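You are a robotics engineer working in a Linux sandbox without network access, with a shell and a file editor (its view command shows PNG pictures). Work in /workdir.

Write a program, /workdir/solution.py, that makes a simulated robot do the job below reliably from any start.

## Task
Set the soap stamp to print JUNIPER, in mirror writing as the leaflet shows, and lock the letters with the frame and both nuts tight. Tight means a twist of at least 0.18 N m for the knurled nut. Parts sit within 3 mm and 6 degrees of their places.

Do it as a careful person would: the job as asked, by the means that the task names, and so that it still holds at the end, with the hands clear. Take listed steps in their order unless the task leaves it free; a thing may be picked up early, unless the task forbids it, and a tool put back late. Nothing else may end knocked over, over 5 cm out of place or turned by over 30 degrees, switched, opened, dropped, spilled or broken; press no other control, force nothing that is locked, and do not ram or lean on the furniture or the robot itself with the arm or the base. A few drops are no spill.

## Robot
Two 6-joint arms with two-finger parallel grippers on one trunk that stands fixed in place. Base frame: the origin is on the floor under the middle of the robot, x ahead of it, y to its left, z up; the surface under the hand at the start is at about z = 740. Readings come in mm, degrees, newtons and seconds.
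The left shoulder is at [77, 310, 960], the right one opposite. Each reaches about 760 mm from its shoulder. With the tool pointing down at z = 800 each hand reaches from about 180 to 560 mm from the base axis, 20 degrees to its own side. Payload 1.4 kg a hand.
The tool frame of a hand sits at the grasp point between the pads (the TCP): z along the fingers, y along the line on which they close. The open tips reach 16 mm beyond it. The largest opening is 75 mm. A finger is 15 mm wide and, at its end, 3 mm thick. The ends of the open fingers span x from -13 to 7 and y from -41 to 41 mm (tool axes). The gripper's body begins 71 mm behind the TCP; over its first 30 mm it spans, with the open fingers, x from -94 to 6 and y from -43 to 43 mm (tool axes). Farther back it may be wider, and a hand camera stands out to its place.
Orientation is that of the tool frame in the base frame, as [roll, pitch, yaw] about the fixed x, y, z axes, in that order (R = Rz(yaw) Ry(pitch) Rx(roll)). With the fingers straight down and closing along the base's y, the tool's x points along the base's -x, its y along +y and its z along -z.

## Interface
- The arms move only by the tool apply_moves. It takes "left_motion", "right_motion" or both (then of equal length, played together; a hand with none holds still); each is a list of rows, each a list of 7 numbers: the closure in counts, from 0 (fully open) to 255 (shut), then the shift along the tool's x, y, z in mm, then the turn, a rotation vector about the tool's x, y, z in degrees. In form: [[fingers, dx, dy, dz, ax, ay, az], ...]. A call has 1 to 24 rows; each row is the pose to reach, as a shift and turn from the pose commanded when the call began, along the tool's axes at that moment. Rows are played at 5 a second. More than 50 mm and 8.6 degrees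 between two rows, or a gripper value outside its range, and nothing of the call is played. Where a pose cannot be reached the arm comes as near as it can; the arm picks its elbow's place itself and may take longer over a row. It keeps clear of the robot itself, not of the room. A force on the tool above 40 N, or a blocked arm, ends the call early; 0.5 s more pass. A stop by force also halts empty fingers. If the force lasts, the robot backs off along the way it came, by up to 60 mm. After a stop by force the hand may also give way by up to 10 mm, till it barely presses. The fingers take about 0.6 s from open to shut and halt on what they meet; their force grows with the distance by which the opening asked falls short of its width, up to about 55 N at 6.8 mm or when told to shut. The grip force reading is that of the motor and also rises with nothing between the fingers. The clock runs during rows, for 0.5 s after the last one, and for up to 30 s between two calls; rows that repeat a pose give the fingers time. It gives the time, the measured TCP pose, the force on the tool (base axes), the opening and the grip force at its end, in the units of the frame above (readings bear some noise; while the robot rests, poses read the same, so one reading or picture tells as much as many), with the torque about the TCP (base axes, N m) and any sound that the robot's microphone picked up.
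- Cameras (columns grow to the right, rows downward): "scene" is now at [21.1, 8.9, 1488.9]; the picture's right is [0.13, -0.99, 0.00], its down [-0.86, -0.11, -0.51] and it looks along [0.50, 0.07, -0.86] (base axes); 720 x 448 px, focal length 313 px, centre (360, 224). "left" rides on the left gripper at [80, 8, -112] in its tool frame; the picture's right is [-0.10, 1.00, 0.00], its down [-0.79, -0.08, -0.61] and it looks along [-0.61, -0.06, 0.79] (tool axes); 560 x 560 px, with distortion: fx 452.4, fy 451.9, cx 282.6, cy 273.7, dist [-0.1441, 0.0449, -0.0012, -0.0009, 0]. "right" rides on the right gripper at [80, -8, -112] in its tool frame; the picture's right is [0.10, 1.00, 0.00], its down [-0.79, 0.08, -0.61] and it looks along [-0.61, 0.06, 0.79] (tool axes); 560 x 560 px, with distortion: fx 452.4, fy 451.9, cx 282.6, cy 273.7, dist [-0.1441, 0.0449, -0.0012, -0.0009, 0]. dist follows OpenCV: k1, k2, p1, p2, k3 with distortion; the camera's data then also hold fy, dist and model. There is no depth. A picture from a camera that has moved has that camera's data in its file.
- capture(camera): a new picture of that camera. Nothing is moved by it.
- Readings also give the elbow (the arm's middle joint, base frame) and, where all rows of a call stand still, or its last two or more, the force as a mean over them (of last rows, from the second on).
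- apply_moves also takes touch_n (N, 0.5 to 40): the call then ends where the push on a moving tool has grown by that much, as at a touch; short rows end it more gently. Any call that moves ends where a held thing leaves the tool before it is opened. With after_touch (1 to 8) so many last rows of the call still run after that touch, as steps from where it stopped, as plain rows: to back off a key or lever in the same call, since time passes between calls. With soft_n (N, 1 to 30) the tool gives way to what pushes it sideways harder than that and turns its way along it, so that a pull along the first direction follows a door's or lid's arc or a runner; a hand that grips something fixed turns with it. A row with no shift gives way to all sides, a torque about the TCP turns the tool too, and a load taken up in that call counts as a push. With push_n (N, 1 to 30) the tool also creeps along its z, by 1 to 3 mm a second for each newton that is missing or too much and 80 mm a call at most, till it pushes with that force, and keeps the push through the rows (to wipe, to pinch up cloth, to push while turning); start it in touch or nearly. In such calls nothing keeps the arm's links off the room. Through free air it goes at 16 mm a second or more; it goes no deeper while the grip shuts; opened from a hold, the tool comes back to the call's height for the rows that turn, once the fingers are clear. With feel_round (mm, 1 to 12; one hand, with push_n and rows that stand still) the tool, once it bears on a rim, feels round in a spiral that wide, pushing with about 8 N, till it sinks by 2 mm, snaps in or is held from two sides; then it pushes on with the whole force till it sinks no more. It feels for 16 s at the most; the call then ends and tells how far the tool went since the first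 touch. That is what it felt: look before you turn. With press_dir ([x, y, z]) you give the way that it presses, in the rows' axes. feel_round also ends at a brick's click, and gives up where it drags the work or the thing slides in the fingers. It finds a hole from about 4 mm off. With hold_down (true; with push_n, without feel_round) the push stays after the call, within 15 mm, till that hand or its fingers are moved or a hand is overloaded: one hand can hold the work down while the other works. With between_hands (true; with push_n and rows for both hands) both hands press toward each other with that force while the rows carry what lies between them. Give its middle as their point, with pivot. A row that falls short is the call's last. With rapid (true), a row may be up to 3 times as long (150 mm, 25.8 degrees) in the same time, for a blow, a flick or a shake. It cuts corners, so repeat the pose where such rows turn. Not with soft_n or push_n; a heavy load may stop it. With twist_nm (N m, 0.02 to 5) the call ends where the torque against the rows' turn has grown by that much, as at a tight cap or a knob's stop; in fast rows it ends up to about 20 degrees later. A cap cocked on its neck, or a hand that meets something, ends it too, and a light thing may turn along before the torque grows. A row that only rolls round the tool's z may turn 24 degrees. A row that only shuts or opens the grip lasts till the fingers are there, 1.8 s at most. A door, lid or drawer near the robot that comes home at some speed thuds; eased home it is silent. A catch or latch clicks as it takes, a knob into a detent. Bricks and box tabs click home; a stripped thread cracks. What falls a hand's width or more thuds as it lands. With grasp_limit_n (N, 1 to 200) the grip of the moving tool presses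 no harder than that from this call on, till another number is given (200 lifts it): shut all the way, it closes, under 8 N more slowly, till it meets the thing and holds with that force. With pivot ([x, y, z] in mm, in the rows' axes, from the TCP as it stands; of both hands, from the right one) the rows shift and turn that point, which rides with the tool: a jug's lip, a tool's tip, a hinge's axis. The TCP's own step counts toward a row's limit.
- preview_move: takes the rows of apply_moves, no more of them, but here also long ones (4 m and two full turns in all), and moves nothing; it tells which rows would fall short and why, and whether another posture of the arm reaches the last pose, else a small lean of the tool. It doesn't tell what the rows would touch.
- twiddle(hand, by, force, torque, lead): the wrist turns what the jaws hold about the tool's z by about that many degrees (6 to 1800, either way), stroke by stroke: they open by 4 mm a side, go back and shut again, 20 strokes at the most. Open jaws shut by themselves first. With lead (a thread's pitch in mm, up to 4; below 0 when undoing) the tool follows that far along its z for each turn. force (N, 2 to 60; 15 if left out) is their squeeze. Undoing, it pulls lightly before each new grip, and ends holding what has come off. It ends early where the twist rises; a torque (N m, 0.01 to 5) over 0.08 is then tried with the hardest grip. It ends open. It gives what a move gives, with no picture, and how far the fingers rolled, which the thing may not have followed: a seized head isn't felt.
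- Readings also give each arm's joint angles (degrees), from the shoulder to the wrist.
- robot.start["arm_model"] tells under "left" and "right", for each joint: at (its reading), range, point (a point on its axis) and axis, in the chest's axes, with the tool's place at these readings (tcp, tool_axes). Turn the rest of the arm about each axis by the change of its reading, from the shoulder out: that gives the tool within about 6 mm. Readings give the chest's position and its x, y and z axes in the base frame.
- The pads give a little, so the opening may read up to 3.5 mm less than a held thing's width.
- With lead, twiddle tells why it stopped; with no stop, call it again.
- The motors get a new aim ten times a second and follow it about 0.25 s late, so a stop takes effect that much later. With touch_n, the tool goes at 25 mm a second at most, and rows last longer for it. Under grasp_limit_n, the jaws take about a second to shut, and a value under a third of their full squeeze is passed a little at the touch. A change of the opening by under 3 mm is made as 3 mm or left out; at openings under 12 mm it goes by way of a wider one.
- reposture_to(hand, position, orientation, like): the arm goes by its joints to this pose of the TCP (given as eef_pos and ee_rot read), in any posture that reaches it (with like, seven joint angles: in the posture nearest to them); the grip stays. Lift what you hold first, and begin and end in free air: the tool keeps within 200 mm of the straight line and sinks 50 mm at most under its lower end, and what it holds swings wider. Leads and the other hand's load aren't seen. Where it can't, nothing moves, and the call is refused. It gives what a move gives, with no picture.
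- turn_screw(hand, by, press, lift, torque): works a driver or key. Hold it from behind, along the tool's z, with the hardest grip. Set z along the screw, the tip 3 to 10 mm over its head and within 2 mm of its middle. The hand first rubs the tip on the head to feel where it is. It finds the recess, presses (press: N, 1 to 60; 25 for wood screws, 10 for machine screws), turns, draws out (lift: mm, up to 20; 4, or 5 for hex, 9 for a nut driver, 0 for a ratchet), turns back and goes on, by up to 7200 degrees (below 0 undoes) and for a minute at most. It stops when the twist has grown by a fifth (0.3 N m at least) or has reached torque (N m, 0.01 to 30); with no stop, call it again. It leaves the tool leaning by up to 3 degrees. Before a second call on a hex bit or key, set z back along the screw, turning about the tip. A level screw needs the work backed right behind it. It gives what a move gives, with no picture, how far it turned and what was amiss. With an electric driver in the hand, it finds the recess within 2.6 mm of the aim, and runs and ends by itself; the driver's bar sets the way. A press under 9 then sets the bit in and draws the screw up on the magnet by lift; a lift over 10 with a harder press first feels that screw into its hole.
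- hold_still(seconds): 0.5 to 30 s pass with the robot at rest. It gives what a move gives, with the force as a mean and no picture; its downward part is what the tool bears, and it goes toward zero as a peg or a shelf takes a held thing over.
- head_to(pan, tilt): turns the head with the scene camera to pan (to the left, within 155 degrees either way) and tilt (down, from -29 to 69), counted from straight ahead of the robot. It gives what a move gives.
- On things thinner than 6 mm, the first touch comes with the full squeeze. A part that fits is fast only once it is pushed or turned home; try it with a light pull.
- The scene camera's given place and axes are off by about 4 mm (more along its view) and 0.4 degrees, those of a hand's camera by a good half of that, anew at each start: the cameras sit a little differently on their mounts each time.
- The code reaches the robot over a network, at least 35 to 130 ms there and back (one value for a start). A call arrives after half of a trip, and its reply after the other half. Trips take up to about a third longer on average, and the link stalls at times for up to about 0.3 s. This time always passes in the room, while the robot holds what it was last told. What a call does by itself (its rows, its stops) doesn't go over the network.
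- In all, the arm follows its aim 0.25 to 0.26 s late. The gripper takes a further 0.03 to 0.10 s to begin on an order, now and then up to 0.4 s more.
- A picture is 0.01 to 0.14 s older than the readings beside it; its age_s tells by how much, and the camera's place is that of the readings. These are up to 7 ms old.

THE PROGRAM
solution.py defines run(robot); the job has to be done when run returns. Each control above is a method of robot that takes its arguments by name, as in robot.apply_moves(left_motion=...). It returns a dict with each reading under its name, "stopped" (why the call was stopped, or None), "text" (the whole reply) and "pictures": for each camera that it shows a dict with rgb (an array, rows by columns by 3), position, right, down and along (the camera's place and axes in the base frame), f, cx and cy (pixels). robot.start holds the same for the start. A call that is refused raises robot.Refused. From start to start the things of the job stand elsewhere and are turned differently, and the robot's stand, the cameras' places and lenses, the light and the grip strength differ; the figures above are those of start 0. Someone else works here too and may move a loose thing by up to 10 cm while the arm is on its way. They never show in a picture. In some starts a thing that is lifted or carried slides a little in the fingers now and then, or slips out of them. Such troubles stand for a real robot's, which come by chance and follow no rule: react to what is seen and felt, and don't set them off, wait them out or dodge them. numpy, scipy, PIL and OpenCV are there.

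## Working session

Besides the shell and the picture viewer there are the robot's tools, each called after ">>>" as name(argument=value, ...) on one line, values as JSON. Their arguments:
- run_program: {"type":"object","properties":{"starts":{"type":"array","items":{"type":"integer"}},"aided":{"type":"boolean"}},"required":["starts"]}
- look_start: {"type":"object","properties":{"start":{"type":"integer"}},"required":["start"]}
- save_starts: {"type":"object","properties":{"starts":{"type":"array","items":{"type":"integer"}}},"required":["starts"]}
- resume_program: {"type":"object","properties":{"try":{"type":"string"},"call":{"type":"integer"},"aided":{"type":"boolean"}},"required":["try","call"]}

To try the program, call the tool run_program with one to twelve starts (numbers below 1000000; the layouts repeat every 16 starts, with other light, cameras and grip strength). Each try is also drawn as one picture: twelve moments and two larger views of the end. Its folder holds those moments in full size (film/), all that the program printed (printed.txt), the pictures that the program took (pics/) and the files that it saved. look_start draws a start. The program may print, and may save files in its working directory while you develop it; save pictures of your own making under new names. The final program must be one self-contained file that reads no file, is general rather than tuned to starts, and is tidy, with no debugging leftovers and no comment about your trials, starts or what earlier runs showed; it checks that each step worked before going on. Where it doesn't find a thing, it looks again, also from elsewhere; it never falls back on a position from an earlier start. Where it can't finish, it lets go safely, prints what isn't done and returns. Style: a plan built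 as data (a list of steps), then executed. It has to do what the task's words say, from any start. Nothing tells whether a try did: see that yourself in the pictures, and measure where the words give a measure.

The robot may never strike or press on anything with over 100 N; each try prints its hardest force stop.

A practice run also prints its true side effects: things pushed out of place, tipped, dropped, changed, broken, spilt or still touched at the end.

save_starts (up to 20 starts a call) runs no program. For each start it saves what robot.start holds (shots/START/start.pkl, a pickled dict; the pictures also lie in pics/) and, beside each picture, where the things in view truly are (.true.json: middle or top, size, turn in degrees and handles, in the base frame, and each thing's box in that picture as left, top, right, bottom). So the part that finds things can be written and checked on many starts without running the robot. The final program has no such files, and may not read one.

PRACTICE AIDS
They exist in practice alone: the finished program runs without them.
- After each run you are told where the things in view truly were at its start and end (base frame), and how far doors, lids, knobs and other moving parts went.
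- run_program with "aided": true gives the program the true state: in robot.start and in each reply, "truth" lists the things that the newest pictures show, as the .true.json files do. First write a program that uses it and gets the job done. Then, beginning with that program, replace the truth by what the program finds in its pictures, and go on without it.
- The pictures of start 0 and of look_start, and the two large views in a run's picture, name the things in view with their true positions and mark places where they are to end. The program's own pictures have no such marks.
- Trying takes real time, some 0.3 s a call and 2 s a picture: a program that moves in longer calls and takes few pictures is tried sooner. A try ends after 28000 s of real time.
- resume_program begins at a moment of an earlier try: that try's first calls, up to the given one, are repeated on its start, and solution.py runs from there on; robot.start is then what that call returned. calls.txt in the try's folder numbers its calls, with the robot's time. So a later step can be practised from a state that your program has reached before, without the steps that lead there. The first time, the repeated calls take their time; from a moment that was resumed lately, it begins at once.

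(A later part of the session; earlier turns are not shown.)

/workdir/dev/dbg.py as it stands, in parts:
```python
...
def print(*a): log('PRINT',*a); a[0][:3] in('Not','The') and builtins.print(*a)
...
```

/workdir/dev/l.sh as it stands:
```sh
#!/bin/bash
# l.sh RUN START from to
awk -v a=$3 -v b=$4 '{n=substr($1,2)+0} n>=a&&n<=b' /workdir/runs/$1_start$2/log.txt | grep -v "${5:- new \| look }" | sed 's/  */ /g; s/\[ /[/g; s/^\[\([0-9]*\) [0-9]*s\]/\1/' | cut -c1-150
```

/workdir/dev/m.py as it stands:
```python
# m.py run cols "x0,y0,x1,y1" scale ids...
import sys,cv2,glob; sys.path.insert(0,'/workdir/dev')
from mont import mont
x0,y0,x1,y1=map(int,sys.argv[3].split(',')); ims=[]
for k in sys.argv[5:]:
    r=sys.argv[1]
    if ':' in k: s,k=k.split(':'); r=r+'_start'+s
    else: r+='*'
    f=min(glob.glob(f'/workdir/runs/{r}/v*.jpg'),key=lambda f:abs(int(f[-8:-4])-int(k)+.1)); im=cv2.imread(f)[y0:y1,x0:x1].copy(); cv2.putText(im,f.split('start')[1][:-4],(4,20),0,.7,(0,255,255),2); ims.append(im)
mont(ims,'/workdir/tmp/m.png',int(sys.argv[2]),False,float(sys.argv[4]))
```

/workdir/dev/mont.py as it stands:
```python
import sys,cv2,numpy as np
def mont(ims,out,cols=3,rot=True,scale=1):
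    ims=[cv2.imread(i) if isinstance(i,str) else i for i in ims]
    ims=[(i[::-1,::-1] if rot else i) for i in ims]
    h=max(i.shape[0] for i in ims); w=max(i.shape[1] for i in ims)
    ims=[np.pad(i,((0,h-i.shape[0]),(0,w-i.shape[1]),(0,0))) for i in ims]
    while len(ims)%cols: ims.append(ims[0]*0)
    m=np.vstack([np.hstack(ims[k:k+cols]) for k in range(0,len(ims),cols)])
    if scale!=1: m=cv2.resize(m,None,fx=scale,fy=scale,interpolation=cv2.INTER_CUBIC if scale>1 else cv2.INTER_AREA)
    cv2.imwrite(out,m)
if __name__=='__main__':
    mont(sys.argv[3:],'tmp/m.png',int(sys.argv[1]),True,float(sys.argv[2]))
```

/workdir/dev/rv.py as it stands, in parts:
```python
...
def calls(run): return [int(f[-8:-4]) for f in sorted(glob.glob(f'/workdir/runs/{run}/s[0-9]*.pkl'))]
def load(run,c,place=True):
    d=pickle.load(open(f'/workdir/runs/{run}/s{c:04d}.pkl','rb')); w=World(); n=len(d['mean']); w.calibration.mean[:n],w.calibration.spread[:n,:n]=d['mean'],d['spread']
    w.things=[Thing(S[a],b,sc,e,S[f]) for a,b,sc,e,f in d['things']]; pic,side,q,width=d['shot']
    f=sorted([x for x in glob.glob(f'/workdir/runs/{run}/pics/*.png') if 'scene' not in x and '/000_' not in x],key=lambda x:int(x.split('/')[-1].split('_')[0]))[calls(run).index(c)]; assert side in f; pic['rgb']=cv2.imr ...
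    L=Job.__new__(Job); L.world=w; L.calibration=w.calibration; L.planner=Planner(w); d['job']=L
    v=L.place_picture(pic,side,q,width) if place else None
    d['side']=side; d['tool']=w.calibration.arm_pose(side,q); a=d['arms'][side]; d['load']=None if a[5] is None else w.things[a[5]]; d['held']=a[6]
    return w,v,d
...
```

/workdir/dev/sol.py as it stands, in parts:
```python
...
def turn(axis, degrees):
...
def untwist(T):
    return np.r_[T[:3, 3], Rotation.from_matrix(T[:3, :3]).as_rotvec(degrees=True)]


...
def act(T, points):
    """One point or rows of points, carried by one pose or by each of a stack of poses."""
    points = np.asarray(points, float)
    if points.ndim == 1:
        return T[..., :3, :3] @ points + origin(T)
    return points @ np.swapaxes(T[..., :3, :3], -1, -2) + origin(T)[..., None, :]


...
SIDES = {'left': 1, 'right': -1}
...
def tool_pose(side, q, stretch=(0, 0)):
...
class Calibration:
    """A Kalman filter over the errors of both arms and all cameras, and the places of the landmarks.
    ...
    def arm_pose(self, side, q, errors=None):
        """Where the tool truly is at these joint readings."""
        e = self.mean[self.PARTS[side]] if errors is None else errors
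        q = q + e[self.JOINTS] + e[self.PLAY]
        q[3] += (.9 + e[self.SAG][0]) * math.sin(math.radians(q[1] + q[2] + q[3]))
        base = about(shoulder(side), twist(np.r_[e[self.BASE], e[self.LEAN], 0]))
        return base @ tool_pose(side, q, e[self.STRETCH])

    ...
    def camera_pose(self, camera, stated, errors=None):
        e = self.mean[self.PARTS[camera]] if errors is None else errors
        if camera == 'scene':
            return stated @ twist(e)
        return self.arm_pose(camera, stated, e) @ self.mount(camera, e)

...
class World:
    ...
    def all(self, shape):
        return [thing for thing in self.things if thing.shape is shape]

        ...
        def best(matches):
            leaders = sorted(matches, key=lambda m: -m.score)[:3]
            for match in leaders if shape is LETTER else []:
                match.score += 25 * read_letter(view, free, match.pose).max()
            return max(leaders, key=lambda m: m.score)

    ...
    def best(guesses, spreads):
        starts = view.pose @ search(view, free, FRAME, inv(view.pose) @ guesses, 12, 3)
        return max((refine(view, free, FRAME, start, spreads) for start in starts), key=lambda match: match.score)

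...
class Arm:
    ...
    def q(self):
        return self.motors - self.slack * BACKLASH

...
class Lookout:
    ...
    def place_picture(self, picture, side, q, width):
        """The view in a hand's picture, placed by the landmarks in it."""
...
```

```bash
cd /workdir/dev && cat > t2.py <<'E'
from rv import *
np.set_printoptions(precision=1)
run='023_start7'
ref=pickle.load(open(f'/workdir/runs/{run}/s0128.pkl','rb'))
for c in calls(run):
    d=pickle.load(open(f'/workdir/runs/{run}/s{c:04d}.pkl','rb'))
    if d['shot'][1]!='left': continue
    w,v,d=load(run,c,False); pic,side,q,width=d['shot']; cal=w.calibration
    cal.mean[:26]=ref['mean'][:26]; idx=cal.PARTS[side][cal.PLAY]; cal.mean[idx]=0
    m0=cal.mean.copy(); S0=cal.spread.copy(); best=None
    for a in (0,-3,-6,-9,3,-12):
        cal.mean=m0.copy(); cal.spread=S0.copy(); cal.mean[idx[3]]=a
        cal.spread[idx,idx]+=np.square([.2,.2,.2,1.5,.5,.5])
        v=d['job'].place_picture(pic,side,q,width); sc=sum(m.score for m in v.landmarks.values())
        if best is None or sc>best[0]: best=(sc,[round(float(m.edges),2) for m in v.landmarks.values()],(cal.mean-m0)[idx]+(cal.mean-m0)[:6])
        if all(m.edges>.62 or m.shown<.05 for m in v.landmarks.values()): break
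    print(c,q.round().astype(int),'%.0f'%q[1:4].sum(),best[1],best[2],d['arms'][side][1][3],flush=True)
E
python3 t2.py
```

```text
5 [ 45  18 101  41  85  90] 160 [0.72, 0.77] [-0.  -0.1 -0.   0.1  0.   0.1] 1.0
7 [23 34 66 75 83 89] 175 [0.7, 0.88] [-0.   0.1  0.   0.   0.1  0. ] 1.0
9 [32 45 60 75 64 24] 180 [0.79, 0.9] [-0.  -0.   0.  -0.1  0.1 -0. ] 1.0
11 [ 12   2 118  44  71  33] 165 [0.8, 0.85] [ 0.1 -0.1  0.1  0.   0.1  0.1] 1.0
25 [ 19  42  80  51  66 -96] 174 [0.79, 0.85] [-0.2 -0.1  0.   0.1  0.1 -0.1] 0.9999999999998579
29 [24 55 64 52 91 34] 171 [0.71, 0.82] [-0.2 -0.   0.   0.5 -0.5 -0.2] -1.0
42 [ 20  24  88  50  86 -27] 162 [0.65, 0.89] [ 0.  -0.  -0.  -0.1 -0.1 -0.2] -0.6128093926145652
44 [ 33  20 118   4 102 -21] 142 [0.67, 0.92] [-0.   0.1 -0.1 -0.3 -0.  -0.2] -1.0
46 [ 20  24 118  12  64 -95] 154 [0.73, 0.71] [-0.1  0.1 -0.2  0.2 -0.  -0. ] 1.0
50 [ 28  43  86  31 101  42] 160 [0.7, 0.82] [-0.1 -0.1 -0.   0.  -0.3 -0.2] -1.0
55 [ 29  35  96  39 106  87] 171 [0.36, 0.97] [ 0.   0.1  0.  -0.1 -0.1 -0.1] 1.0
59 [ 30  36  98  37 108  88] 171 [0.49, 0.97] [ 0.   0.1  0.1 -0.2 -0.1  0. ] 1.0
63 [ 9 55 81 52 57 62] 189 [0.63, 0.89] [-0.1 -0.  -0.   0.1 -0.1 -0.2] -1.0
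69 [ 48  49  76  31  50 -69] 156 [0.0, 0.98] [ 0.  -0.  -0.   0.2 -0.1 -0. ] -1.0
73 [ 48  50  77  28  50 -69] 156 [0.0, 0.97] [-0.   0.1  0.1  0.  -0.1 -0.1] 1.0
123 [ 24  17 129   3  95   9] 149 [0.68, 0.79] [-0.1 -0.  -0.1  0.1 -0.3 -0.1] -1.0
128 [ 40  55  59  40  76 -51] 154 [0.81, 0.84] [-0.1  0.1  0.   0.1 -0.1 -0. ] 1.0
130 [ 38  57  62  30  76 -54] 149 [0.77, 0.81] [-0.1  0.  -0.   0.2 -0.1 -0. ] -1.0
138 [ 40  54  61  37  74 -51] 152 [0.09, 0.68] [-0.  -0.6 -0.3 -2.9 -1.   0.7] -0.9999999999997158
142 [ 55  46  77  27  76 -34] 151 [0.0, 0.87] [-0.   0.1  0.  -0.1 -0.  -0.1] -1.0
146 [ 55  47  78  26  76 -34] 151 [0.0, 0.92] [-0.1  0.2  0.1 -0.2  0.  -0.1] 1.0
207 [ 26  17 129  21  85 -57] 167 [0.57, 0.88] [ 0.   0.1 -0.1 -0.1 -0.1 -0.1] -1.0
212 [ 21  32 102  36  98  79] 170 [0.0, 0.96] [-0.  -0.  -0.   0.1 -0.  -0. ] -1.0
216 [ 21  34 103  33  97  79] 170 [0.0, 0.97] [-0.   0.1  0.  -0.2 -0.1  0.1] 1.0
220 [ 36  36 103  36 128  94] 174 [0.0, 0.96] [ 0.  -0.  -0.  -0.  -0.2 -0.1] -1.0
226 [ 67  39 105  31 128 -84] 175 [0.58, 0.89] [-0.2  0.1  0.  -0.3 -0.6 -0.5] -1.0
230 [ 68  41 105  29 130 -83] 176 [0.63, 0.9] [-0.2  0.2  0.1 -0.3 -0.4 -0.4] 1.0
308 [47 37 96 24 96 20] 157 [0.7, 0.84] [-0.1  0.1 -0.  -0.1 -0.2 -0.2] -1.0
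327 [47 36 97 24 96 20] 157 [0.67, 0.86] [-0.3 -0.1 -0.   0.1 -0.3 -0.3] -1.0
332 [ 39  54  60  44  82 -54] 158 [0.77, 0.84] [-0.1  0.1  0.   0.3 -0.2 -0.2] 1.0
334 [ 37  56  62  36  83 -56] 154 [0.6, 0.85] [-0.1  0.1 -0.   0.1 -0.3 -0.1] -1.0
341 [ 39  54  60  45  81 -54] 159 [0.11, 0.11] [ 0.  0.  0. -6.  0.  0.] -0.9999999999998579
345 [ 46  31 101  28  80 -45] 160 [0.65, 0.94] [-0.2  0.1  0.  -0.  -0.3 -0.3] -1.0
349 [ 46  32 102  26  80 -45] 160 [0.67, 0.73] [-0.1  0.1  0.  -0.  -0.2 -0.2] 1.0
386 [ 58  67  43  41 100  22] 151 [0.8, 0.75] [-0.   0.3  0.1  0.2 -0.2 -0. ] -1.0
391 [ 36  48  73  33  75 -56] 154 [0.69, 0.81] [-0.1  0.2  0.   0.  -0.3 -0.1] -0.9999999999991473
393 [ 44  29 108  19  75 -45] 156 [0.69, 0.91] [-0.1  0.   0.  -0.2 -0.2 -0.1] -1.0
397 [ 44  30 109  16  75 -46] 155 [0.73, 0.94] [-0.1  0.1  0.  -0.1 -0.3 -0.1] 1.0
401 [ 46  33 102  25  80 -43] 160 [0.67, 0.92] [-0.1 -0.  -0.  -0.  -0.2 -0.3] -1.0
406 [ 38  52  64  43  81 -54] 159 [0.68, 0.85] [-0.1  0.1  0.   0.1 -0.3 -0.1] 1.0
408 [ 36  54  66  35  83 -57] 155 [0.57, 0.85] [-0.2  0.1 -0.1  0.3 -0.3 -0.2] -1.0
417 [ 38  52  63  43  80 -55] 159 [0.18, 0.75] [ 0.2 -0.5 -0.3 -4.7 -1.4  1.1] -0.9999999999994316
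421 [ 46  30 102  27  79 -45] 159 [0.64, 0.93] [-0.1  0.1 -0.   0.  -0.2 -0.2] -1.0
425 [ 49  38  93  36  87 -43] 166 [0.61, 0.94] [-0.1  0.1  0.  -0.1 -0.2 -0.2] 1.0
482 [ 21  28 115  28  84  93] 171 [0.0, 0.0, 0.96] [-0.1 -0.1 -0.1  0.2  0.  -0.2] -1.0
487 [26 62 45 63 83 98] 170 [0.56, 0.57, 0.72] [ 0.6  1.7  0.8  2.5  0.  -0.1] 1.0
491 [ 19  30 107  33  82  92] 170 [0.38, 0.66, 0.95] [-0.  -0.1 -0.1 -0.2 -0.1 -0.2] -1.0
495 [ 19  31 109  30  83  91] 171 [0.0, 0.36, 0.96] [-0.   0.   0.  -0.1 -0.  -0.1] 1.0
508 [21 37 99 37 86 66] 173 [0.0, 0.35, 0.97] [-0.  -0.1 -0.1  0.  -0.1 -0.2] -1.0
513 [26 62 43 64 83 98] 169 [0.48, 0.66, 0.01] [ 0.3  0.   0.1  8.  -0.9  0. ] 1.0
517 [ 19  30 107  33  83  92] 170 [0.0, 0.52, 0.94] [ 0.   0.1  0.1  0.1 -0.  -0.1] -1.0
521 [ 20  31 108  32  84  93] 171 [0.0, 0.43, 0.95] [-0.   0.   0.  -0.2  0.1 -0.2] 1.0
527 [ 25  20 100  28  82 -20] 148 [0.71, 0.65, 0.96] [-0.1 -0.1 -0.   0.1 -0.  -0.2] -1.0
529 [ 30  29 100  22  83 -85] 151 [0.79, 0.75, 0.88] [-0.1  0.1 -0.1 -0.1 -0.2 -0.2] -1.0
533 [ 29  32 104  36  76 -93] 172 [0.0, 0.35, 0.69] [-0.2 -0.2 -0.1  0.3  0.1 -0.5] -1.0
538 [ 33  57  53  47  87 -14] 157 [0.72, 0.7, 0.77] [-0.1  0.   0.   0.7 -0.1 -0.2] 1.0
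540 [ 33  55  58  41  87 -14] 154 [0.76, 0.68, 0.72] [-0.   0.1  0.1  0.3 -0.1 -0.2] -1.0
544 [ 33  56  62  37  87 -14] 154 [0.75, 0.67, 0.72] [-0.1 -0.1 -0.1  0.2 -0.1 -0.2] -1.0
548 [ 33  55  58  41  87 -14] 154 [0.67, 0.68, 0.79] [-0.  -0.   0.   0.4 -0.  -0.1] 1.0
552 [ 34  63  41  68 106  92] 172 [0.7, 0.51, 0.3] [ 0.2  0.  -0.   1.3 -0.3 -0. ] -1.0
563 [ 34  63  40  69 106  92] 172 [0.7, 0.66, 0.65] [ 0.  -0.  -0.   1.6 -0.3 -0.1] 1.0
574 [ 34  62  42  68 106  92] 172 [0.65, 0.61, 0.88] [-0.   0.2  0.1  0.9 -0.8 -0.3] 0.9651777124263958
580 [ 24  15 106  27  81 -20] 148 [0.75, 0.66, 0.94] [ 0.  -0.   0.  -0.1 -0.1 -0.2] -1.0
582 [ 25  24 107  19  85  48] 150 [0.77, 0.6, 0.94] [-0.   0.  -0.1 -0.1 -0.  -0.2] -1.0
586 [ 34  63  40  69 106  92] 172 [0.68, 0.69, 0.69] [ 0.1  0.1  0.   1.6 -0.5 -0.2] 0.2796096588235173
593 [ 30  19 100  31  83 -84] 150 [0.78, 0.73, 0.79] [-0.1  0.1 -0.1 -0.2 -0.2 -0.1] -1.0
595 [ 31  52  55  63  81 -84] 171 [0.82, 0.72, 0.89] [-0.   0.2  0.2  0.2 -0.1 -0.4] 1.0
600 [ 34  61  43  67 106  92] 171 [0.57, 0.63, 0.85] [-0.1  0.   0.1  0.5 -0.7 -0.4] -1.0
611 [ 31  41  61  60  88 -16] 162 [0.73, 0.73, 0.87] [ 0.1  0.   0.   0.2  0.  -0.2] 1.0
613 [ 45  55  55  55 122  38] 165 [0.77, 0.69, 0.86] [ 0.   0.2  0.1 -0.5 -0.2 -0.5] -1.0
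617 [ 34  63  40  69 106  92] 171 [0.71, 0.63, 0.7] [ 0.1  0.  -0.   1.5 -0.3 -0.1] -0.96955713351241
```

```bash
cd /workdir && dev/l.sh 023 7 120 139; dev/l.sh 023 7 405 417;  dev/l.sh 023 7 485 488; grep -v "^$" runs/023_start7/printed.txt | head; ls runs/023_start7/film | head -20; python3 dev/m.py 023 3 0,0,1120,1000 0.42 7:128 7:130 7:138
```

```text
126 picked 16.8
128 in hand 0.89 [10.9 -29.3 47.3 3.7 -6.3 179.8] slip [-0.1 -0.2 2.1] true:n d[-5.6 2.9 -0.3] z800 yaw-92.0 tilt4
128 glyph N [1.2 -0. ] False 0.19/0.59
129 [8.1 3.3 27.6 0. 14.5 -179.2]
131 [10.6 3.5 19.1 -0.5 -15. 179. ]
132 [7.3 0.1 15. -0. 13.7 -179.2]
133 [8.7 -0.3 15.8 0.5 13.6 -179.3]
135 [17.9 12.4 28.8 -3.1 -5.9 179.6]
138 in hand 0.86 [16.2 -25.7 54.4 0.1 -7.3 179.8] slip [-0. -0.1 0.2] true:n d[-17.3 11.1 -17.2] z824 yaw-92.0 tilt8
138 SETBACK the holder is not where it was
138 PRINT set letter N: the holder is not where it was
406 in hand 0.88 [-37.4 -28.5 50.1 4.3 0.7 0.3] slip [-0.1 -0.1 0.7] true:r d[-6.2 4.5 0.5] z802 yaw-92.0 tilt4
406 glyph R [-1.2 0.4] True 1.17/0.66
407 [-39.8 1.6 26.2 9.1 -0.2 -0.1]
409 [-33.6 2.6 25.7 9.3 -0.2 -0. ]
410 [-33.9 2.6 26. 9.3 -0.1 -0. ]
411 [-35.1 3.7 17.7 9.4 -0.3 -0.3]
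412 [-36.1 -0.2 17.1 8.5 -0.1 -0.2]
414 [-28.6 11.6 27.2 3.7 -0.9 -0.3]
417 in hand 0.42 [-38.8 -25.8 48.5 4. 11. 0.3] slip [0.3 0. 11. ] true:r d[-22.6 17.7 -21.2] z822 yaw-92.0 tilt8
417 SETBACK the holder is not where it was
417 PRINT set letter R: the holder is not where it was
485 picked 23.2
487 in hand 0.82 [-64.7 5.4 65.5 -3.7 -2.2 90.1] slip [-0.1 1.2 3.8] true: d[14.1 -3.9 19.5] z798 yaw-126.0 tilt4
487 SETBACK the holder is not where it was
487 PRINT start the first nut: the holder is not where it was
Not done: run the first nut down; start the second nut; run the second nut down; make the second nut snug; tighten the first nut; tighten the second nut; try the first nut once more; inspect the stamp
00_0s.png
01_49s.png
02_122s.png
03_197s.png
04_285s.png
05_421s.png
06_580s.png
07_802s.png
08_903s.png
09_1039s.png
10_1127s.png
11_1246s.png
```

View /workdir/tmp/m.png

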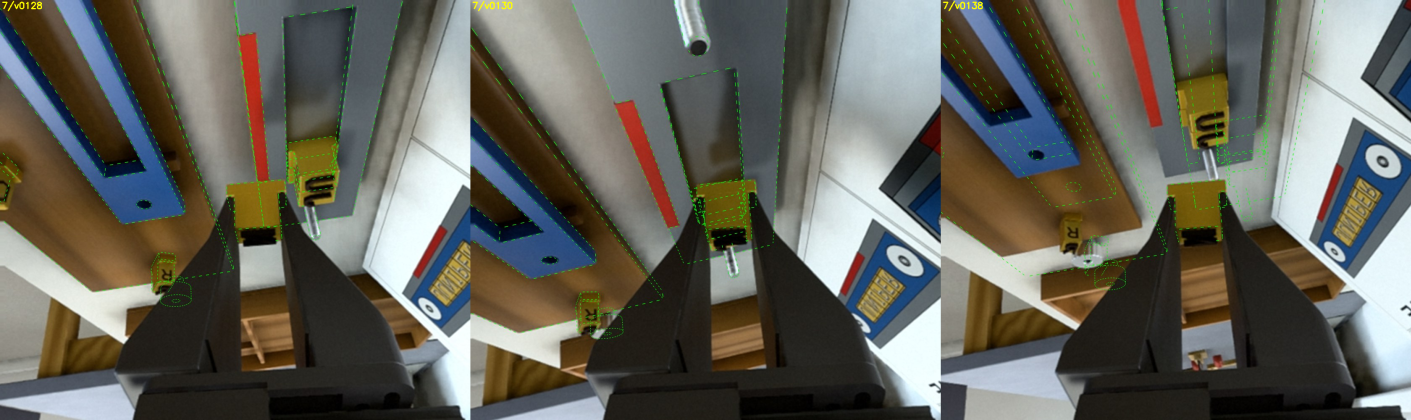

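```bash
cd /workdir && cat > solution.py <<'E'
import numpy as np, cv2
def run(robot):
    def show(tag,r):
        t=[x for x in r.get('truth',[]) if x['name'].endswith(' n') or 'letter n' in x['name']]
        print(tag,r['time_s'],r['left_eef_pos'],r['left_joint angles'],r['left_wrist_force'],[(x['centre'],x.get('tilt')) for x in t])
    show('start',robot.start)
    for k in range(4):
        show('cap',robot.capture(camera='left'))
    r=robot.capture(camera='scene'); cv2.imwrite('my_scene.png',r['pictures']['scene']['rgb'][:,:,::-1])
    for k in range(3):
        show('hold',robot.hold_still(seconds=.7))
        show('cap',robot.capture(camera='left'))
E
```

```text
(no output)
```

>>> resume_program(try="023_start7", call=137, aided=true)

```text
start 7: the program crashed; ended at 320 s after 1 calls; force stops 0; side effects: type n is still touched; picture: runs/024_start7/film.png
truly, at the start (base frame, mm): type holder middle [526.0, -41.0, 760.0], turned -91.0 degrees; letter j type block middle [488.0, 105.0, 746.0], turned 156.0 degrees; letter u type block middle [480.0, -199.0, 756.0], turned -103.0 degrees; letter n type block middle [412.0, 170.0, 760.0], turned -12.0 degrees; letter i type block middle [334.0, -5.0, 752.0], turned -12.0 degrees; letter p type block middle [355.0, 195.0, 746.0], turned 105.0 degrees; letter e type block middle [391.0, -6.0, 760.0], turned -25.0 degrees; letter r type block middle [417.0, -167.0, 760.0], turned -34.0 degrees; locking frame middle [436.0, -10.0, 759.0], turned -90.0 degrees; knurled nut middle [394.0, 125.0, 758.0], turned -123.0 degrees; knurled nut middle [412.0, -215.0, 750.0], turned 168.0 degrees; face cloth middle [461.0, 340.0, 760.0], its own corners [[548.0, 375.0, 772.0], [472.0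, 300.0, 742.0], [536.0, 297.0, 747.0], [345.0, 437.0, 750.0]], 28% lying open; letter l type block middle [369.0, -51.0, 760.0], turned -90.0 degrees; type board middle [405.0, -10.0, 747.0], turned -90.0 degrees; letter a type block middle [369.0, 72.0, 760.0], turned -90.0 degrees; guest soap middle [606.0, 405.0, 752.0], turned -87.0 degrees
truly, at the end (base frame, mm): type holder middle [526.0, -41.0, 760.0], turned -91.0 degrees; letter j type block middle [525.0, -78.0, 766.0], turned -91.0 degrees; letter u type block middle [525.0, -66.0, 766.0], turned -91.0 degrees; letter n type block middle [509.0, -63.0, 823.0], turned -92.0 degrees; letter i type block middle [334.0, -5.0, 752.0], turned -12.0 degrees; letter p type block middle [355.0, 195.0, 746.0], turned 105.0 degrees; letter e type block middle [391.0, -6.0, 760.0], turned -25.0 degrees; letter r type block middle [417.0, -167.0, 760.0], turned -34.0 degrees; locking frame middle [436.0, -10.0, 759.0], turned -90.0 degrees; knurled nut middle [394.0, 125.0, 758.0], turned -123.0 degrees; knurled nut middle [412.0, -215.0, 750.0], turned 168.0 degrees; type board middle [405.0, -10.0, 747.0], turned -90.0 degrees; leaflet middle [670.0, -22.0, 873.0], turned -90.0 degrees; letter l type block middle [369.0, -51.0, 760.0], turned -90.0 degrees; letter a type block middle [369.0, 72.0, 760.0], turned -90.0 degrees; gift tray middle [515.0, -370.0, 754.0], turned -90.0 degrees
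start 320.3 [490.0, -76.1, 840.7] [39.9, 53.9, 0.0, 60.6, 37.5, 74.1, -51.4] [7.2, -4.9, -0.4] [([513.0, -65.0, 828.0], 9)]
Traceback (most recent call last):
  File "solution.py", line 8, in run
    show('cap',robot.capture(camera='left'))
    ~~~~^^^^^^^^^^^^^^^^^^^^^^^^^^^^^^^^^^^^
  File "solution.py", line 5, in show
    print(tag,r['time_s'],r['left_eef_pos'],r['left_joint angles'],r['left_wrist_force'],[(x['centre'],x.get('tilt')) for x in t])
              ~^^^^^^^^^^
KeyError: 'time_s'
```

```bash
cd /workdir && cat > solution.py <<'E'
import numpy as np, cv2
def run(robot):
    def show(tag,r):
        t=[x for x in r.get('truth',[]) if x['name'].endswith(' n') or 'letter n' in x['name']]
        print(tag,*[r[k] for k in('time_s','left_eef_pos','left_joint angles') if k in r],r['pictures']['left']['position'] if tag=='cap' else '',[(x['centre'],x.get('tilt')) for x in t])
    for k in range(8):
        show('cap',robot.capture(camera='left'))
    for k in range(4):
        show('hold',robot.hold_still(seconds=.7))
        show('cap',robot.capture(camera='left'))
E
```

```text
(no output)
```

>>> resume_program(try="023_start7", call=137, aided=true)

```text
start 7: the program ran to its end; ended at 327 s after 16 calls; force stops 0; side effects: type n is still touched; picture: runs/025_start7/film.png
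truly, at the start (base frame, mm): type holder middle [526.0, -41.0, 760.0], turned -91.0 degrees; letter j type block middle [488.0, 105.0, 746.0], turned 156.0 degrees; letter u type block middle [480.0, -199.0, 756.0], turned -103.0 degrees; letter n type block middle [412.0, 170.0, 760.0], turned -12.0 degrees; letter i type block middle [334.0, -5.0, 752.0], turned -12.0 degrees; letter p type block middle [355.0, 195.0, 746.0], turned 105.0 degrees; letter e type block middle [391.0, -6.0, 760.0], turned -25.0 degrees; letter r type block middle [417.0, -167.0, 760.0], turned -34.0 degrees; locking frame middle [436.0, -10.0, 759.0], turned -90.0 degrees; knurled nut middle [394.0, 125.0, 758.0], turned -123.0 degrees; knurled nut middle [412.0, -215.0, 750.0], turned 168.0 degrees; face cloth middle [461.0, 340.0, 760.0], its own corners [[548.0, 375.0, 772.0], [472.0, 300.0, 742.0], [536.0, 297.0, 747.0], [345.0, 437.0, 750.0]], 28% lying open; letter l type block middle [369.0, -51.0, 760.0], turned -90.0 degrees; type board middle [405.0, -10.0, 747.0], turned -90.0 degrees; letter a type block middle [369.0, 72.0, 760.0], turned -90.0 degrees; guest soap middle [606.0, 405.0, 752.0], turned -87.0 degrees
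truly, at the end (base frame, mm): type holder middle [526.0, -41.0, 760.0], turned -91.0 degrees; letter j type block middle [525.0, -78.0, 766.0], turned -91.0 degrees; letter u type block middle [525.0, -66.0, 766.0], turned -91.0 degrees; letter n type block middle [495.0, -52.0, 803.0], turned -92.0 degrees; letter i type block middle [334.0, -5.0, 752.0], turned -12.0 degrees; letter p type block middle [355.0, 195.0, 746.0], turned 105.0 degrees; letter e type block middle [391.0, -6.0, 760.0], turned -25.0 degrees; letter r type block middle [417.0, -167.0, 760.0], turned -34.0 degrees; locking frame middle [436.0, -10.0, 759.0], turned -90.0 degrees; knurled nut middle [394.0, 125.0, 758.0], turned -123.0 degrees; knurled nut middle [412.0, -215.0, 750.0], turned 168.0 degrees; type board middle [405.0, -10.0, 747.0], turned -90.0 degrees; letter l type block middle [369.0, -51.0, 760.0], turned -90.0 degrees; leaflet middle [670.0, -22.0, 873.0], turned -90.0 degrees; letter a type block middle [369.0, 72.0, 760.0], turned -90.0 degrees; gift tray middle [515.0, -370.0, 754.0], turned -90.0 degrees
cap [490.3  48.3 898.9] [([511.0, -63.0, 825.0], 8)]
cap [490.3  48.4 898.8] [([508.0, -61.0, 820.0], 8)]
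cap [490.2  48.4 898.8] [([505.0, -59.0, 816.0], 7)]
cap [490.3  48.3 898.9] [([502.0, -57.0, 812.0], 6)]
cap [490.2  48.4 898.8] [([499.0, -55.0, 808.0], 5)]
cap [489.6  48.9 897.9] [([496.0, -53.0, 804.0], 5)]
cap [489.1  49.4 896.9] [([496.0, -52.0, 803.0], 5)]
cap [489.1  49.4 896.9] [([496.0, -52.0, 803.0], 5)]
hold 322.6 [487.9, -74.6, 837.8] [40.0, 53.9, 0.0, 61.1, 37.6, 74.1, -51.4]  [([495.0, -52.0, 803.0], 5)]
cap [489.   49.4 896.9] [([495.0, -52.0, 803.0], 5)]
hold 324.1 [487.8, -74.5, 837.8] [40.0, 53.9, 0.0, 61.1, 37.6, 74.1, -51.4]  [([495.0, -52.0, 803.0], 5)]
cap [488.9  49.4 896.9] [([495.0, -52.0, 803.0], 5)]
hold 325.5 [487.7, -74.5, 837.8] [40.0, 53.9, 0.0, 61.1, 37.6, 74.1, -51.4]  [([495.0, -52.0, 803.0], 5)]
cap [488.8  49.4 896.9] [([495.0, -52.0, 803.0], 5)]
hold 327.0 [487.6, -74.5, 837.8] [40.0, 53.9, 0.0, 61.1, 37.5, 74.2, -51.4]  [([495.0, -52.0, 803.0], 5)]
cap [488.7  49.4 896.8] [([495.0, -52.0, 803.0], 5)]
```

```bash
cd /workdir/dev && cat > t3.py <<'E'
import pickle,glob,numpy as np
np.set_printoptions(precision=1,suppress=True,linewidth=200)
seen=set()
for r in sorted(glob.glob('/workdir/runs/0[12]*'))[::-1]:
    s=r.split('start')[1]; f=sorted(glob.glob(r+'/s[0-9]*.pkl'))
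    if s in seen or len(f)<12: continue
    seen.add(s); m=pickle.load(open(f[-1],'rb'))['mean']
    if len(m)<64: continue
    print(r[-12:],m[:6],m[11:12],m[26:32],m[37:38])
E
python3 t3.py; grep -c "holder is not where" /workdir/runs/02[0-3]*/log.txt | grep -v ":0"
```

```text
s/023_start9 [ 0.1  0.7 -0.2 -0.4  0.   0.1] [-0.2] [-0.4  0.4 -0.7  2.1 -1.  -1.9] [-0.2]
s/023_start7 [-1.3  0.7 -0.4  8.  -1.5  0.7] [-0.1] [ 0.1  1.  -0.5 -0.5 -0.7  2.4] [-0.1]
s/023_start5 [-0.3  1.6 -0.2 -2.7 -0.2  2.4] [0.] [ 1.1  0.5  0.2 -4.7  1.1  1.7] [0.1]
s/023_start3 [-0.7  0.5  0.1  1.8 -0.7 -2.7] [-0.2] [ 0.5  0.6 -0.8  0.5  1.2 -1.6] [-0.1]
s/023_start2 [ 0.3  0.9 -0.6  2.9  1.3 -2.1] [-0.] [ 0.1  0.3  0.2 -2.2 -0.4 -0. ] [0.]
/023_start13 [ 0.1  1.2 -0.6  4.2 -1.  -0.9] [-0.2] [-0.1  1.  -0.1  5.2  0.5 -2.3] [-0.2]
/023_start12 [ 0.5  0.6  0.3 -0.9  1.2 -2.3] [0.] [0.4 0.1 0.3 2.3 1.8 0.4] [0.1]
s/023_start0 [-0.5  0.5 -0.1  0.6 -1.5  1. ] [-0.] [ 0.2  0.7 -0.4 -1.5  1.2  3.3] [0.1]
s/022_start6 [ 0.6  0.9 -0.3 -0.1  2.3  1.8] [-0.1] [-0.2  0.9 -0.8 -1.1  0.8  0.4] [0.1]
s/022_start4 [ 0.5  0.6 -2.1 -3.5  1.4  2.3] [-0.2] [-0.1  1.1  0.1 -2.8 -0.4  3.1] [-0.]
022_start171 [ 0.7  1.2 -0.6  0.2  2.3 -1.9] [0.1] [ 0.3  0.5  0.2 -1.   1.7  4.3] [0.1]
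022_start165 [-0.4  1.3 -0.4 -2.6  0.2  2.3] [-0.1] [ 0.8 -0.3 -0.6 -3.1  0.7  1.8] [0.]
022_start163 [-0.1  0.7 -0.1  1.8 -0.6 -2.7] [0.] [ 0.7  0.3  0.1 -0.2  1.  -0.8] [0.]
/022_start11 [ 0.8  0.5  0.  -0.   2.3 -1.7] [0.1] [ 0.4  1.2 -0.1 -0.9  2.   4.4] [-0.]
/workdir/runs/022_start171/log.txt:2
/workdir/runs/022_start4/log.txt:4
/workdir/runs/023_start13/log.txt:18
/workdir/runs/023_start7/log.txt:20
```

```bash
cd /workdir && sed -n '126,138p' runs/023_start7/calls.txt | tr '\n' ';'; grep -h "holder is not where" runs/023_start13/log.txt runs/022_start4/log.txt runs/022_start171/log.txt -B1 | grep -v "SETBACK\|PRINT\|^--" | sed 's/  */ /g' | cut -c1-170
```

```text
126 297.6 s apply_moves;127 300.8 s apply_moves;128 300.9 s capture;129 305.8 s apply_moves;130 305.9 s capture;131 309.0 s apply_moves;132 311.9 s apply_moves;133 313.1 s apply_moves;134 314.6 s apply_moves;135 315.6 s apply_moves;136 318.5 s apply_moves;137 320.3 s apply_moves;138 320.4 s capture;[297 641s] in hand 0.87 [ 16.7 -25.3 53.3 4.6 -0.1 0.1] slip [-0.1 0.2 -0.1] true:n d[-10.3 -4.7 -2.2] z808 yaw85.0 tilt5
[422 877s] in hand 0.86 [ 2.5 -25.7 51.3 -5.8 7.3 -179.6] slip [ 0.4 0.3 -3.8] true:i d[-15.3 -1.7 -8.3] z812 yaw-95.0 tilt8
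[457 941s] in hand 0.85 [ 3.6 -25.2 44.2 4.4 -0.1 0.1] slip [-0.2 0.3 -0.1] true:i d[-24.8 -0.4 -17.3] z814 yaw85.0 tilt8
[645 1262s] in hand 0.80 [-0.5 -1.6 64.8 -0.2 -0.6 0.5] slip [-0. -0.3 0.6] true: d[-0.9 -5.8 6.8] z802 yaw-95.0 tilt1
[674 1318s] in hand 0.82 [-0.2 -0.4 61.2 -0.5 -0.1 0.2] slip [-0.1 0.6 0.2] true: d[ 0.4 -6. 6.2] z799 yaw-95.0 tilt2
[702 1369s] in hand 0.86 [-2.6 -1.9 61.5 -0.4 0.2 0.2] slip [-0.2 0.1 -0. ] true: d[ 7. -6.6 13.5] z792 yaw-95.0 tilt3
[730 1420s] in hand 0.81 [ 0.4 -5.7 61.2 -0.7 0.4 -0.2] slip [ 0. 0.3 -0.3] true: d[-5.7 -7.3 3.2] z802 yaw-95.0 tilt1
[784 1508s] in hand 0.81 [ 0.3 -1.7 64.1 -0.2 -0.5 0.1] slip [ 0.1 -0.2 0.5] true: d[ 0.8 -5.6 7.1] z801 yaw-95.0 tilt2
[838 1600s] in hand 0.83 [-1.2 0. 62.3 -0.3 -0.3 0. ] slip [0.3 0.1 0.3] true: d[ 0.5 -6.3 5.3] z801 yaw-95.0 tilt1
[253 511s] in hand 0.88 [ -0.9 -2.1 59.8 0.3 0.8 179.4] slip [-0.1 0.5 0.1] true: d[ 8. -1.3 -0.2] z804 yaw84.0 tilt0
[282 569s] in hand 0.86 [ -0.3 -4.1 59.6 0.1 0.9 179.6] slip [-0.1 0.4 0.1] true: d[ 7.8 -1.6 -0.4] z804 yaw84.0 tilt0
[61 141s] in hand 0.80 [-71.3 -1.1 62.8 0.6 3.2 105.1] slip [-0.8 0.3 2.5] true: d[-0.2 4.9 -0.2] z815 yaw116.0 tilt1
```

>>> resume_program(try="023_start7", call=135, aided=true)

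```text
start 7: the program ran to its end; ended at 322 s after 16 calls; force stops 0; side effects: type n is still touched; picture: runs/026_start7/film.png
truly, at the start (base frame, mm): type holder middle [526.0, -41.0, 760.0], turned -91.0 degrees; letter j type block middle [488.0, 105.0, 746.0], turned 156.0 degrees; letter u type block middle [480.0, -199.0, 756.0], turned -103.0 degrees; letter n type block middle [412.0, 170.0, 760.0], turned -12.0 degrees; letter i type block middle [334.0, -5.0, 752.0], turned -12.0 degrees; letter p type block middle [355.0, 195.0, 746.0], turned 105.0 degrees; letter e type block middle [391.0, -6.0, 760.0], turned -25.0 degrees; letter r type block middle [417.0, -167.0, 760.0], turned -34.0 degrees; locking frame middle [436.0, -10.0, 759.0], turned -90.0 degrees; knurled nut middle [394.0, 125.0, 758.0], turned -123.0 degrees; knurled nut middle [412.0, -215.0, 750.0], turned 168.0 degrees; face cloth middle [461.0, 340.0, 760.0], its own corners [[548.0, 375.0, 772.0], [472.0, 300.0, 742.0], [536.0, 297.0, 747.0], [345.0, 437.0, 750.0]], 28% lying open; letter l type block middle [369.0, -51.0, 760.0], turned -90.0 degrees; type board middle [405.0, -10.0, 747.0], turned -90.0 degrees; letter a type block middle [369.0, 72.0, 760.0], turned -90.0 degrees; guest soap middle [606.0, 405.0, 752.0], turned -87.0 degrees
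truly, at the end (base frame, mm): type holder middle [526.0, -41.0, 760.0], turned -91.0 degrees; letter j type block middle [525.0, -78.0, 766.0], turned -91.0 degrees; letter u type block middle [525.0, -66.0, 766.0], turned -91.0 degrees; letter n type block middle [532.0, -52.0, 780.0], turned -92.0 degrees; letter i type block middle [334.0, -5.0, 752.0], turned -12.0 degrees; letter p type block middle [355.0, 195.0, 746.0], turned 105.0 degrees; letter e type block middle [391.0, -6.0, 760.0], turned -25.0 degrees; letter r type block middle [417.0, -167.0, 760.0], turned -34.0 degrees; locking frame middle [436.0, -10.0, 759.0], turned -90.0 degrees; knurled nut middle [394.0, 125.0, 758.0], turned -123.0 degrees; knurled nut middle [412.0, -215.0, 750.0], turned 168.0 degrees; leaflet middle [670.0, -22.0, 873.0], turned -90.0 degrees; type board middle [405.0, -10.0, 747.0], turned -90.0 degrees; letter l type block middle [369.0, -51.0, 760.0], turned -90.0 degrees; letter a type block middle [369.0, 72.0, 760.0], turned -90.0 degrees; gift tray middle [515.0, -370.0, 754.0], turned -90.0 degrees
cap [533.1  50.8 870.2] [([532.0, -52.0, 780.0], 5)]
cap [533.1  50.8 870.3] [([532.0, -52.0, 780.0], 5)]
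cap [533.1  50.8 870.3] [([532.0, -52.0, 780.0], 5)]
cap [533.1  50.8 870.3] [([532.0, -52.0, 780.0], 5)]
cap [533.1  50.8 870.3] [([532.0, -52.0, 780.0], 5)]
cap [533.1  50.8 870.3] [([532.0, -52.0, 780.0], 5)]
cap [533.1  50.8 870.4] [([532.0, -52.0, 780.0], 5)]
cap [533.1  50.8 870.4] [([532.0, -52.0, 780.0], 5)]
hold 317.9 [531.6, -74.9, 815.1] [36.6, 66.2, 0.0, 43.1, 43.0, 71.2, -54.0]  [([532.0, -52.0, 780.0], 5)]
cap [533.2  50.7 870.5] [([532.0, -52.0, 780.0], 5)]
hold 319.4 [531.7, -75.0, 815.2] [36.6, 66.2, 0.0, 43.1, 43.0, 71.2, -54.0]  [([532.0, -52.0, 780.0], 6)]
cap [533.3  50.7 870.6] [([532.0, -52.0, 780.0], 6)]
hold 320.8 [531.8, -75.1, 815.4] [36.6, 66.1, 0.0, 43.1, 43.0, 71.2, -54.0]  [([532.0, -52.0, 780.0], 6)]
cap [533.3  50.6 870.7] [([532.0, -52.0, 780.0], 6)]
hold 322.2 [531.9, -75.1, 815.5] [36.6, 66.1, 0.0, 43.1, 43.0, 71.2, -54.0]  [([532.0, -52.0, 780.0], 6)]
cap [533.6  50.7 870.8] [([532.0, -52.0, 780.0], 6)]
```

```bash
cd /workdir/dev && sed -i 's/print(r\[-12:\].*/print(r[-9:],m[:6],m[6:11],m[12:14],"|",m[26:32],m[32:37],m[38:40])/' t3.py && python3 t3.py | sed 's/  */ /g; s/\[ /[/g'
```

```text
23_start9 [0.1 0.7 -0.2 -0.4 0. 0.1] [-1.9 2.7 -0.9 0.3 -0.7] [1.9 -0.9] | [-0.4 0.4 -0.7 2.1 -1. -1.9] [4.7 2.4 -1.8 -0.5 -0.2] [1.3 -0.2]
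23_start7 [-1.3 0.7 -0.4 8. -1.5 0.7] [25.4 2.7 -2.4 0.8 -0.1] [-1.9 -2.2] | [0.1 1. -0.5 -0.5 -0.7 2.4] [-8.5 -1.7 1.2 -0.1 -0.5] [1.8 0. ]
23_start5 [-0.3 1.6 -0.2 -2.7 -0.2 2.4] [-2.2 2. 3. -0.1 -1.3] [0.6 -0.7] | [1.1 0.5 0.2 -4.7 1.1 1.7] [-5.7 -4.8 0.8 0.1 -0.8] [1.5 -0.9]
23_start3 [-0.7 0.5 0.1 1.8 -0.7 -2.7] [7.8 -3.1 -0.9 -0. -0.5] [1.3 -1.1] | [0.5 0.6 -0.8 0.5 1.2 -1.6] [0. -0.9 -1.9 -0.1 -0.4] [1.6 0. ]
23_start2 [0.3 0.9 -0.6 2.9 1.3 -2.1] [10.2 -0.2 -0.4 -0.1 -0.2] [1.1 -1. ] | [0.1 0.3 0.2 -2.2 -0.4 -0. ] [-4.7 -0.2 2.9 -0.4 -0.3] [-0.1 -0.4]
3_start13 [0.1 1.2 -0.6 4.2 -1. -0.9] [8.2 -2.5 -2.5 0.1 -0.8] [-0.4 -0.2] | [-0.1 1. -0.1 5.2 0.5 -2.3] [15. -2.1 -1.1 -0.6 -1. ] [-2.3 -1.7]
3_start12 [0.5 0.6 0.3 -0.9 1.2 -2.3] [-3.9 3.4 2.5 0.1 -0.6] [0. 0.1] | [0.4 0.1 0.3 2.3 1.8 0.4] [6.1 5.6 -1. -0.3 -0.5] [0.3 0.1]
23_start0 [-0.5 0.5 -0.1 0.6 -1.5 1. ] [4. -0.3 0.6 0.5 -0.4] [1.4 -0.1] | [0.2 0.7 -0.4 -1.5 1.2 3.3] [-5.1 -1.4 0.2 -0.4 -0.7] [1.1 -1.5]
22_start6 [0.6 0.9 -0.3 -0.1 2.3 1.8] [1.9 -1.8 -0.4 -0.1 -0.6] [1.9 -0.8] | [-0.2 0.9 -0.8 -1.1 0.8 0.4] [-7.5 -1. 1.6 -0.3 -0.5] [1.3 0.7]
22_start4 [0.5 0.6 -2.1 -3.5 1.4 2.3] [-17.6 -0.2 -1.1 -0. 0.1] [-0.4 -2.1] | [-0.1 1.1 0.1 -2.8 -0.4 3.1] [-5.6 -8.5 2. 0.1 -1. ] [1.4 -0.4]
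_start171 [0.7 1.2 -0.6 0.2 2.3 -1.9] [1.9 1.6 2. -0.1 -0.5] [0.7 -0.6] | [0.3 0.5 0.2 -1. 1.7 4.3] [-2.4 2.6 3.7 -0.8 -0.7] [1. 0.5]
_start165 [-0.4 1.3 -0.4 -2.6 0.2 2.3] [-5.6 3.5 1.3 0. -1.1] [0.5 -0.8] | [0.8 -0.3 -0.6 -3.1 0.7 1.8] [-4.7 -0.4 -4.8 -0.2 -1.1] [-0.4 -0.8]
_start163 [-0.1 0.7 -0.1 1.8 -0.6 -2.7] [4.8 -1.5 0.2 0.1 -0.4] [0.9 -0.8] | [0.7 0.3 0.1 -0.2 1. -0.8] [-2.3 -1.6 1. -0.4 -0.9] [0.1 -0.1]
2_start11 [0.8 0.5 0. -0. 2.3 -1.7] [-3. 1.6 1.2 0. -0.4] [0.3 -0. ] | [0.4 1.2 -0.1 -0.9 2. 4.4] [-9.3 1.7 2.1 -0.2 -1.1] [1.2 0.8]
```

```bash
cd /workdir/dev && cat > t4.py <<'E'
# collect free camera poses (true frame) per view
from rv import *
out={}
for run,side0 in [a.split(':') for a in sys.argv[2:]]:
  rows=[]
  for c in calls(run):
    d=pickle.load(open(f'/workdir/runs/{run}/s{c:04d}.pkl','rb'))
    if d['shot'][1]!=side0: continue
    w,v,d=load(run,c,False); pic,side,q,width=d['shot']; cal=w.calibration
    P=cal.PARTS[side]; idx=P[cal.PLAY]; m0=cal.mean.copy(); S0=cal.spread.copy()
    for big in (0,1):
        cal.mean=m0.copy(); cal.spread=S0.copy()
        cal.spread[idx,idx]+=np.square([.3,.3,.3,.3+big,.3,.3]); b=P[cal.BASE]; cal.spread[b,b]+=np.square([2+6*big,2+4*big,1+6*big])
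        v=d['job'].place_picture(pic,side,q,width); L=list(v.landmarks.values())[-2:]
        ok=all(m.edges>.55 or m.shown<.06 for m in L) and sum(m.score for m in L)>300
        if ok: break
    T={t['name']:t for t in d['truth'] or []}
    if ok: rows.append(dict(c=c,q=q,cam=v.pose,tool=cal.arm_pose(side,q),board=w.board,tb=T.get('type board',{}).get('centre'),load=d['load'] is not None,model=cal.arm_pose(side,q,m0[P])))
  out[run,side0]=rows; print(run,side0,len(rows),flush=True)
pickle.dump(out,open(sys.argv[1],'wb'))
E
(python3 t4.py ../tmp/a.pkl 023_start7:left 022_start4:left 023_start5:right 023_start13:left & python3 t4.py ../tmp/b.pkl 023_start13:right 023_start3:left; wait); python3 -c "
from sol import *
print(tool_pose('left',np.array([36.6, 66.2, 43.1, 43.0, 71.2, -54.0]))[:3,3])"
```

```text
023_start13 right 14
023_start3 left 30
023_start7 left 58
022_start4 left 93
023_start5 right 12
023_start13 left 165
[531.93409687 -75.27085222 815.10442288]
```

```bash
cd /workdir/dev && cat > t5.py <<'E'
from rv import *
from scipy.optimize import least_squares
np.set_printoptions(precision=1)
D={**pickle.load(open('../tmp/a.pkl','rb')),**pickle.load(open('../tmp/b.pkl','rb'))}
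cal=Calibration()
PR=np.array([1,1,1,4,2,3,15,8,5,.4,.4,.1,1,1,1.5,1.5,3,.2,.2,.2])
def res(x,side,rows):
    e=np.r_[x,np.zeros(6)]; R=[]
    for r in rows:
        T=cal.camera_pose(side,r['q'],e); E=r['cam']@inv(T); p=act(r['tool'],(0,0,30))
        H=turn('z',SIDES[side]*r['q'][0])[:3,:3]
        R.append(np.r_[H@(act(E,p)-p),H@untwist(E)[3:]])
    return np.array(R)
for (run,side),rows in D.items():
    if len(rows)<40: continue
    good=[r for r in rows if r['q'][2]>66]
    x=least_squares(lambda x:np.r_[(res(x,side,good)/[.5,.5,.5,.15,.15,.15]).ravel(),x/PR],np.zeros(20),loss='soft_l1').x
    print(run,side,len(good),x[:14],res(x,side,good).std(0))
    far=sorted([r for r in rows if r['q'][2]<=66],key=lambda r:r['q'][2]); R=res(x,side,far); Q=np.array([r['q'][2] for r in far])
    for a in range(26,66,4):
        k=(Q>=a)&(Q<a+4)
        if k.any(): print('  ',a,k.sum(),np.median(R[k],0),R[k].std(0)[[0,2,4]])
E
python3 t5.py
```

```text
023_start7 left 33 [-1.4  0.7 -0.   7.7 -1.6  0.8 23.7  2.7 -0.3  0.8 -0.2 -0.1 -2.  -0.5] [0.5 0.5 0.7 0.1 0.1 0.1]
   38 5 [-8.  -1.4 -1.9 -0.3  0.3 -0.1] [0.8 0.6 0.1]
   42 2 [-3.2 -1.  -1.7 -0.1  0.2 -0.1] [0.8 1.1 0.1]
   50 1 [-3.3 -0.3 -0.9  0.1  0.4 -0.1] [0. 0. 0.]
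   54 3 [-1.9 -0.4 -1.7 -0.   0.3 -0.2] [1.8 0.5 0.2]
   58 9 [-0.7  0.2 -0.3  0.1  0.1  0. ] [8.8 9.8 1.6]
   62 5 [-0.7  0.1 -0.2 -0.   0.2  0.1] [0.8 0.4 0. ]
022_start4 left 47 [  0.6   0.2  -1.2  -4.    1.3   2.4 -12.3   2.   -2.4  -0.    0.1  -0.2   1.5  -2.1] [1.  1.  0.6 0.1 0.1 0.1]
   38 1 [-3.9 -0.6 -0.8  0.2 -0.  -0.1] [0. 0. 0.]
   42 1 [-2.3 -0.5  0.  -0.1  0.2 -0. ] [0. 0. 0.]
   46 7 [-2.9 -0.5 -0.4 -0.   0.   0. ] [0.5 0.5 0.2]
   50 21 [-2.3 -1.   0.5  0.   0.1 -0.1] [0.5 0.6 0.1]
   54 10 [-1.3 -0.1  0.2 -0.  -0.  -0.1] [0.6 0.4 0.1]
   58 4 [-1.1  0.1  0.  -0.   0.1 -0. ] [0.6 0.4 0.1]
   62 2 [-0.9 -2.1 -0.1 -0.1  0.2 -0.1] [0.8 0.  0.1]
023_start13 left 91 [ 0.2  0.8 -0.3  4.2 -1.  -0.6  9.9 -1.9 -3.6  0.1 -0.7 -0.4 -0.4 -1.2] [0.7 0.5 0.6 0.1 0.2 0.1]
   34 7 [-4.2 -0.2 -1.6 -0.2  0.5  0. ] [3.6 4.2 1. ]
   38 3 [-1.9  0.3 -0.4 -0.2  0.2  0.1] [0.2 0.2 0.1]
   42 8 [-2.   0.2 -1.6 -0.1  0.5  0. ] [2.4 2.4 0.4]
   46 2 [-0.6  0.7 -0.1 -0.1  0.1  0.1] [0.3 0.4 0.1]
   50 1 [ 0.2  0.3 -0.5  0.1  0.2 -0. ] [0. 0. 0.]
   54 10 [-0.2  0.1 -0.3  0.   0.1 -0. ] [1.4 1.7 0.3]
   58 25 [-0.1  0.2  0.   0.  -0.  -0. ] [4.5 4.  0.8]
   62 18 [-0.  -0.2  0.2 -0.2  0.1 -0. ] [0.4 0.5 0.1]
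```

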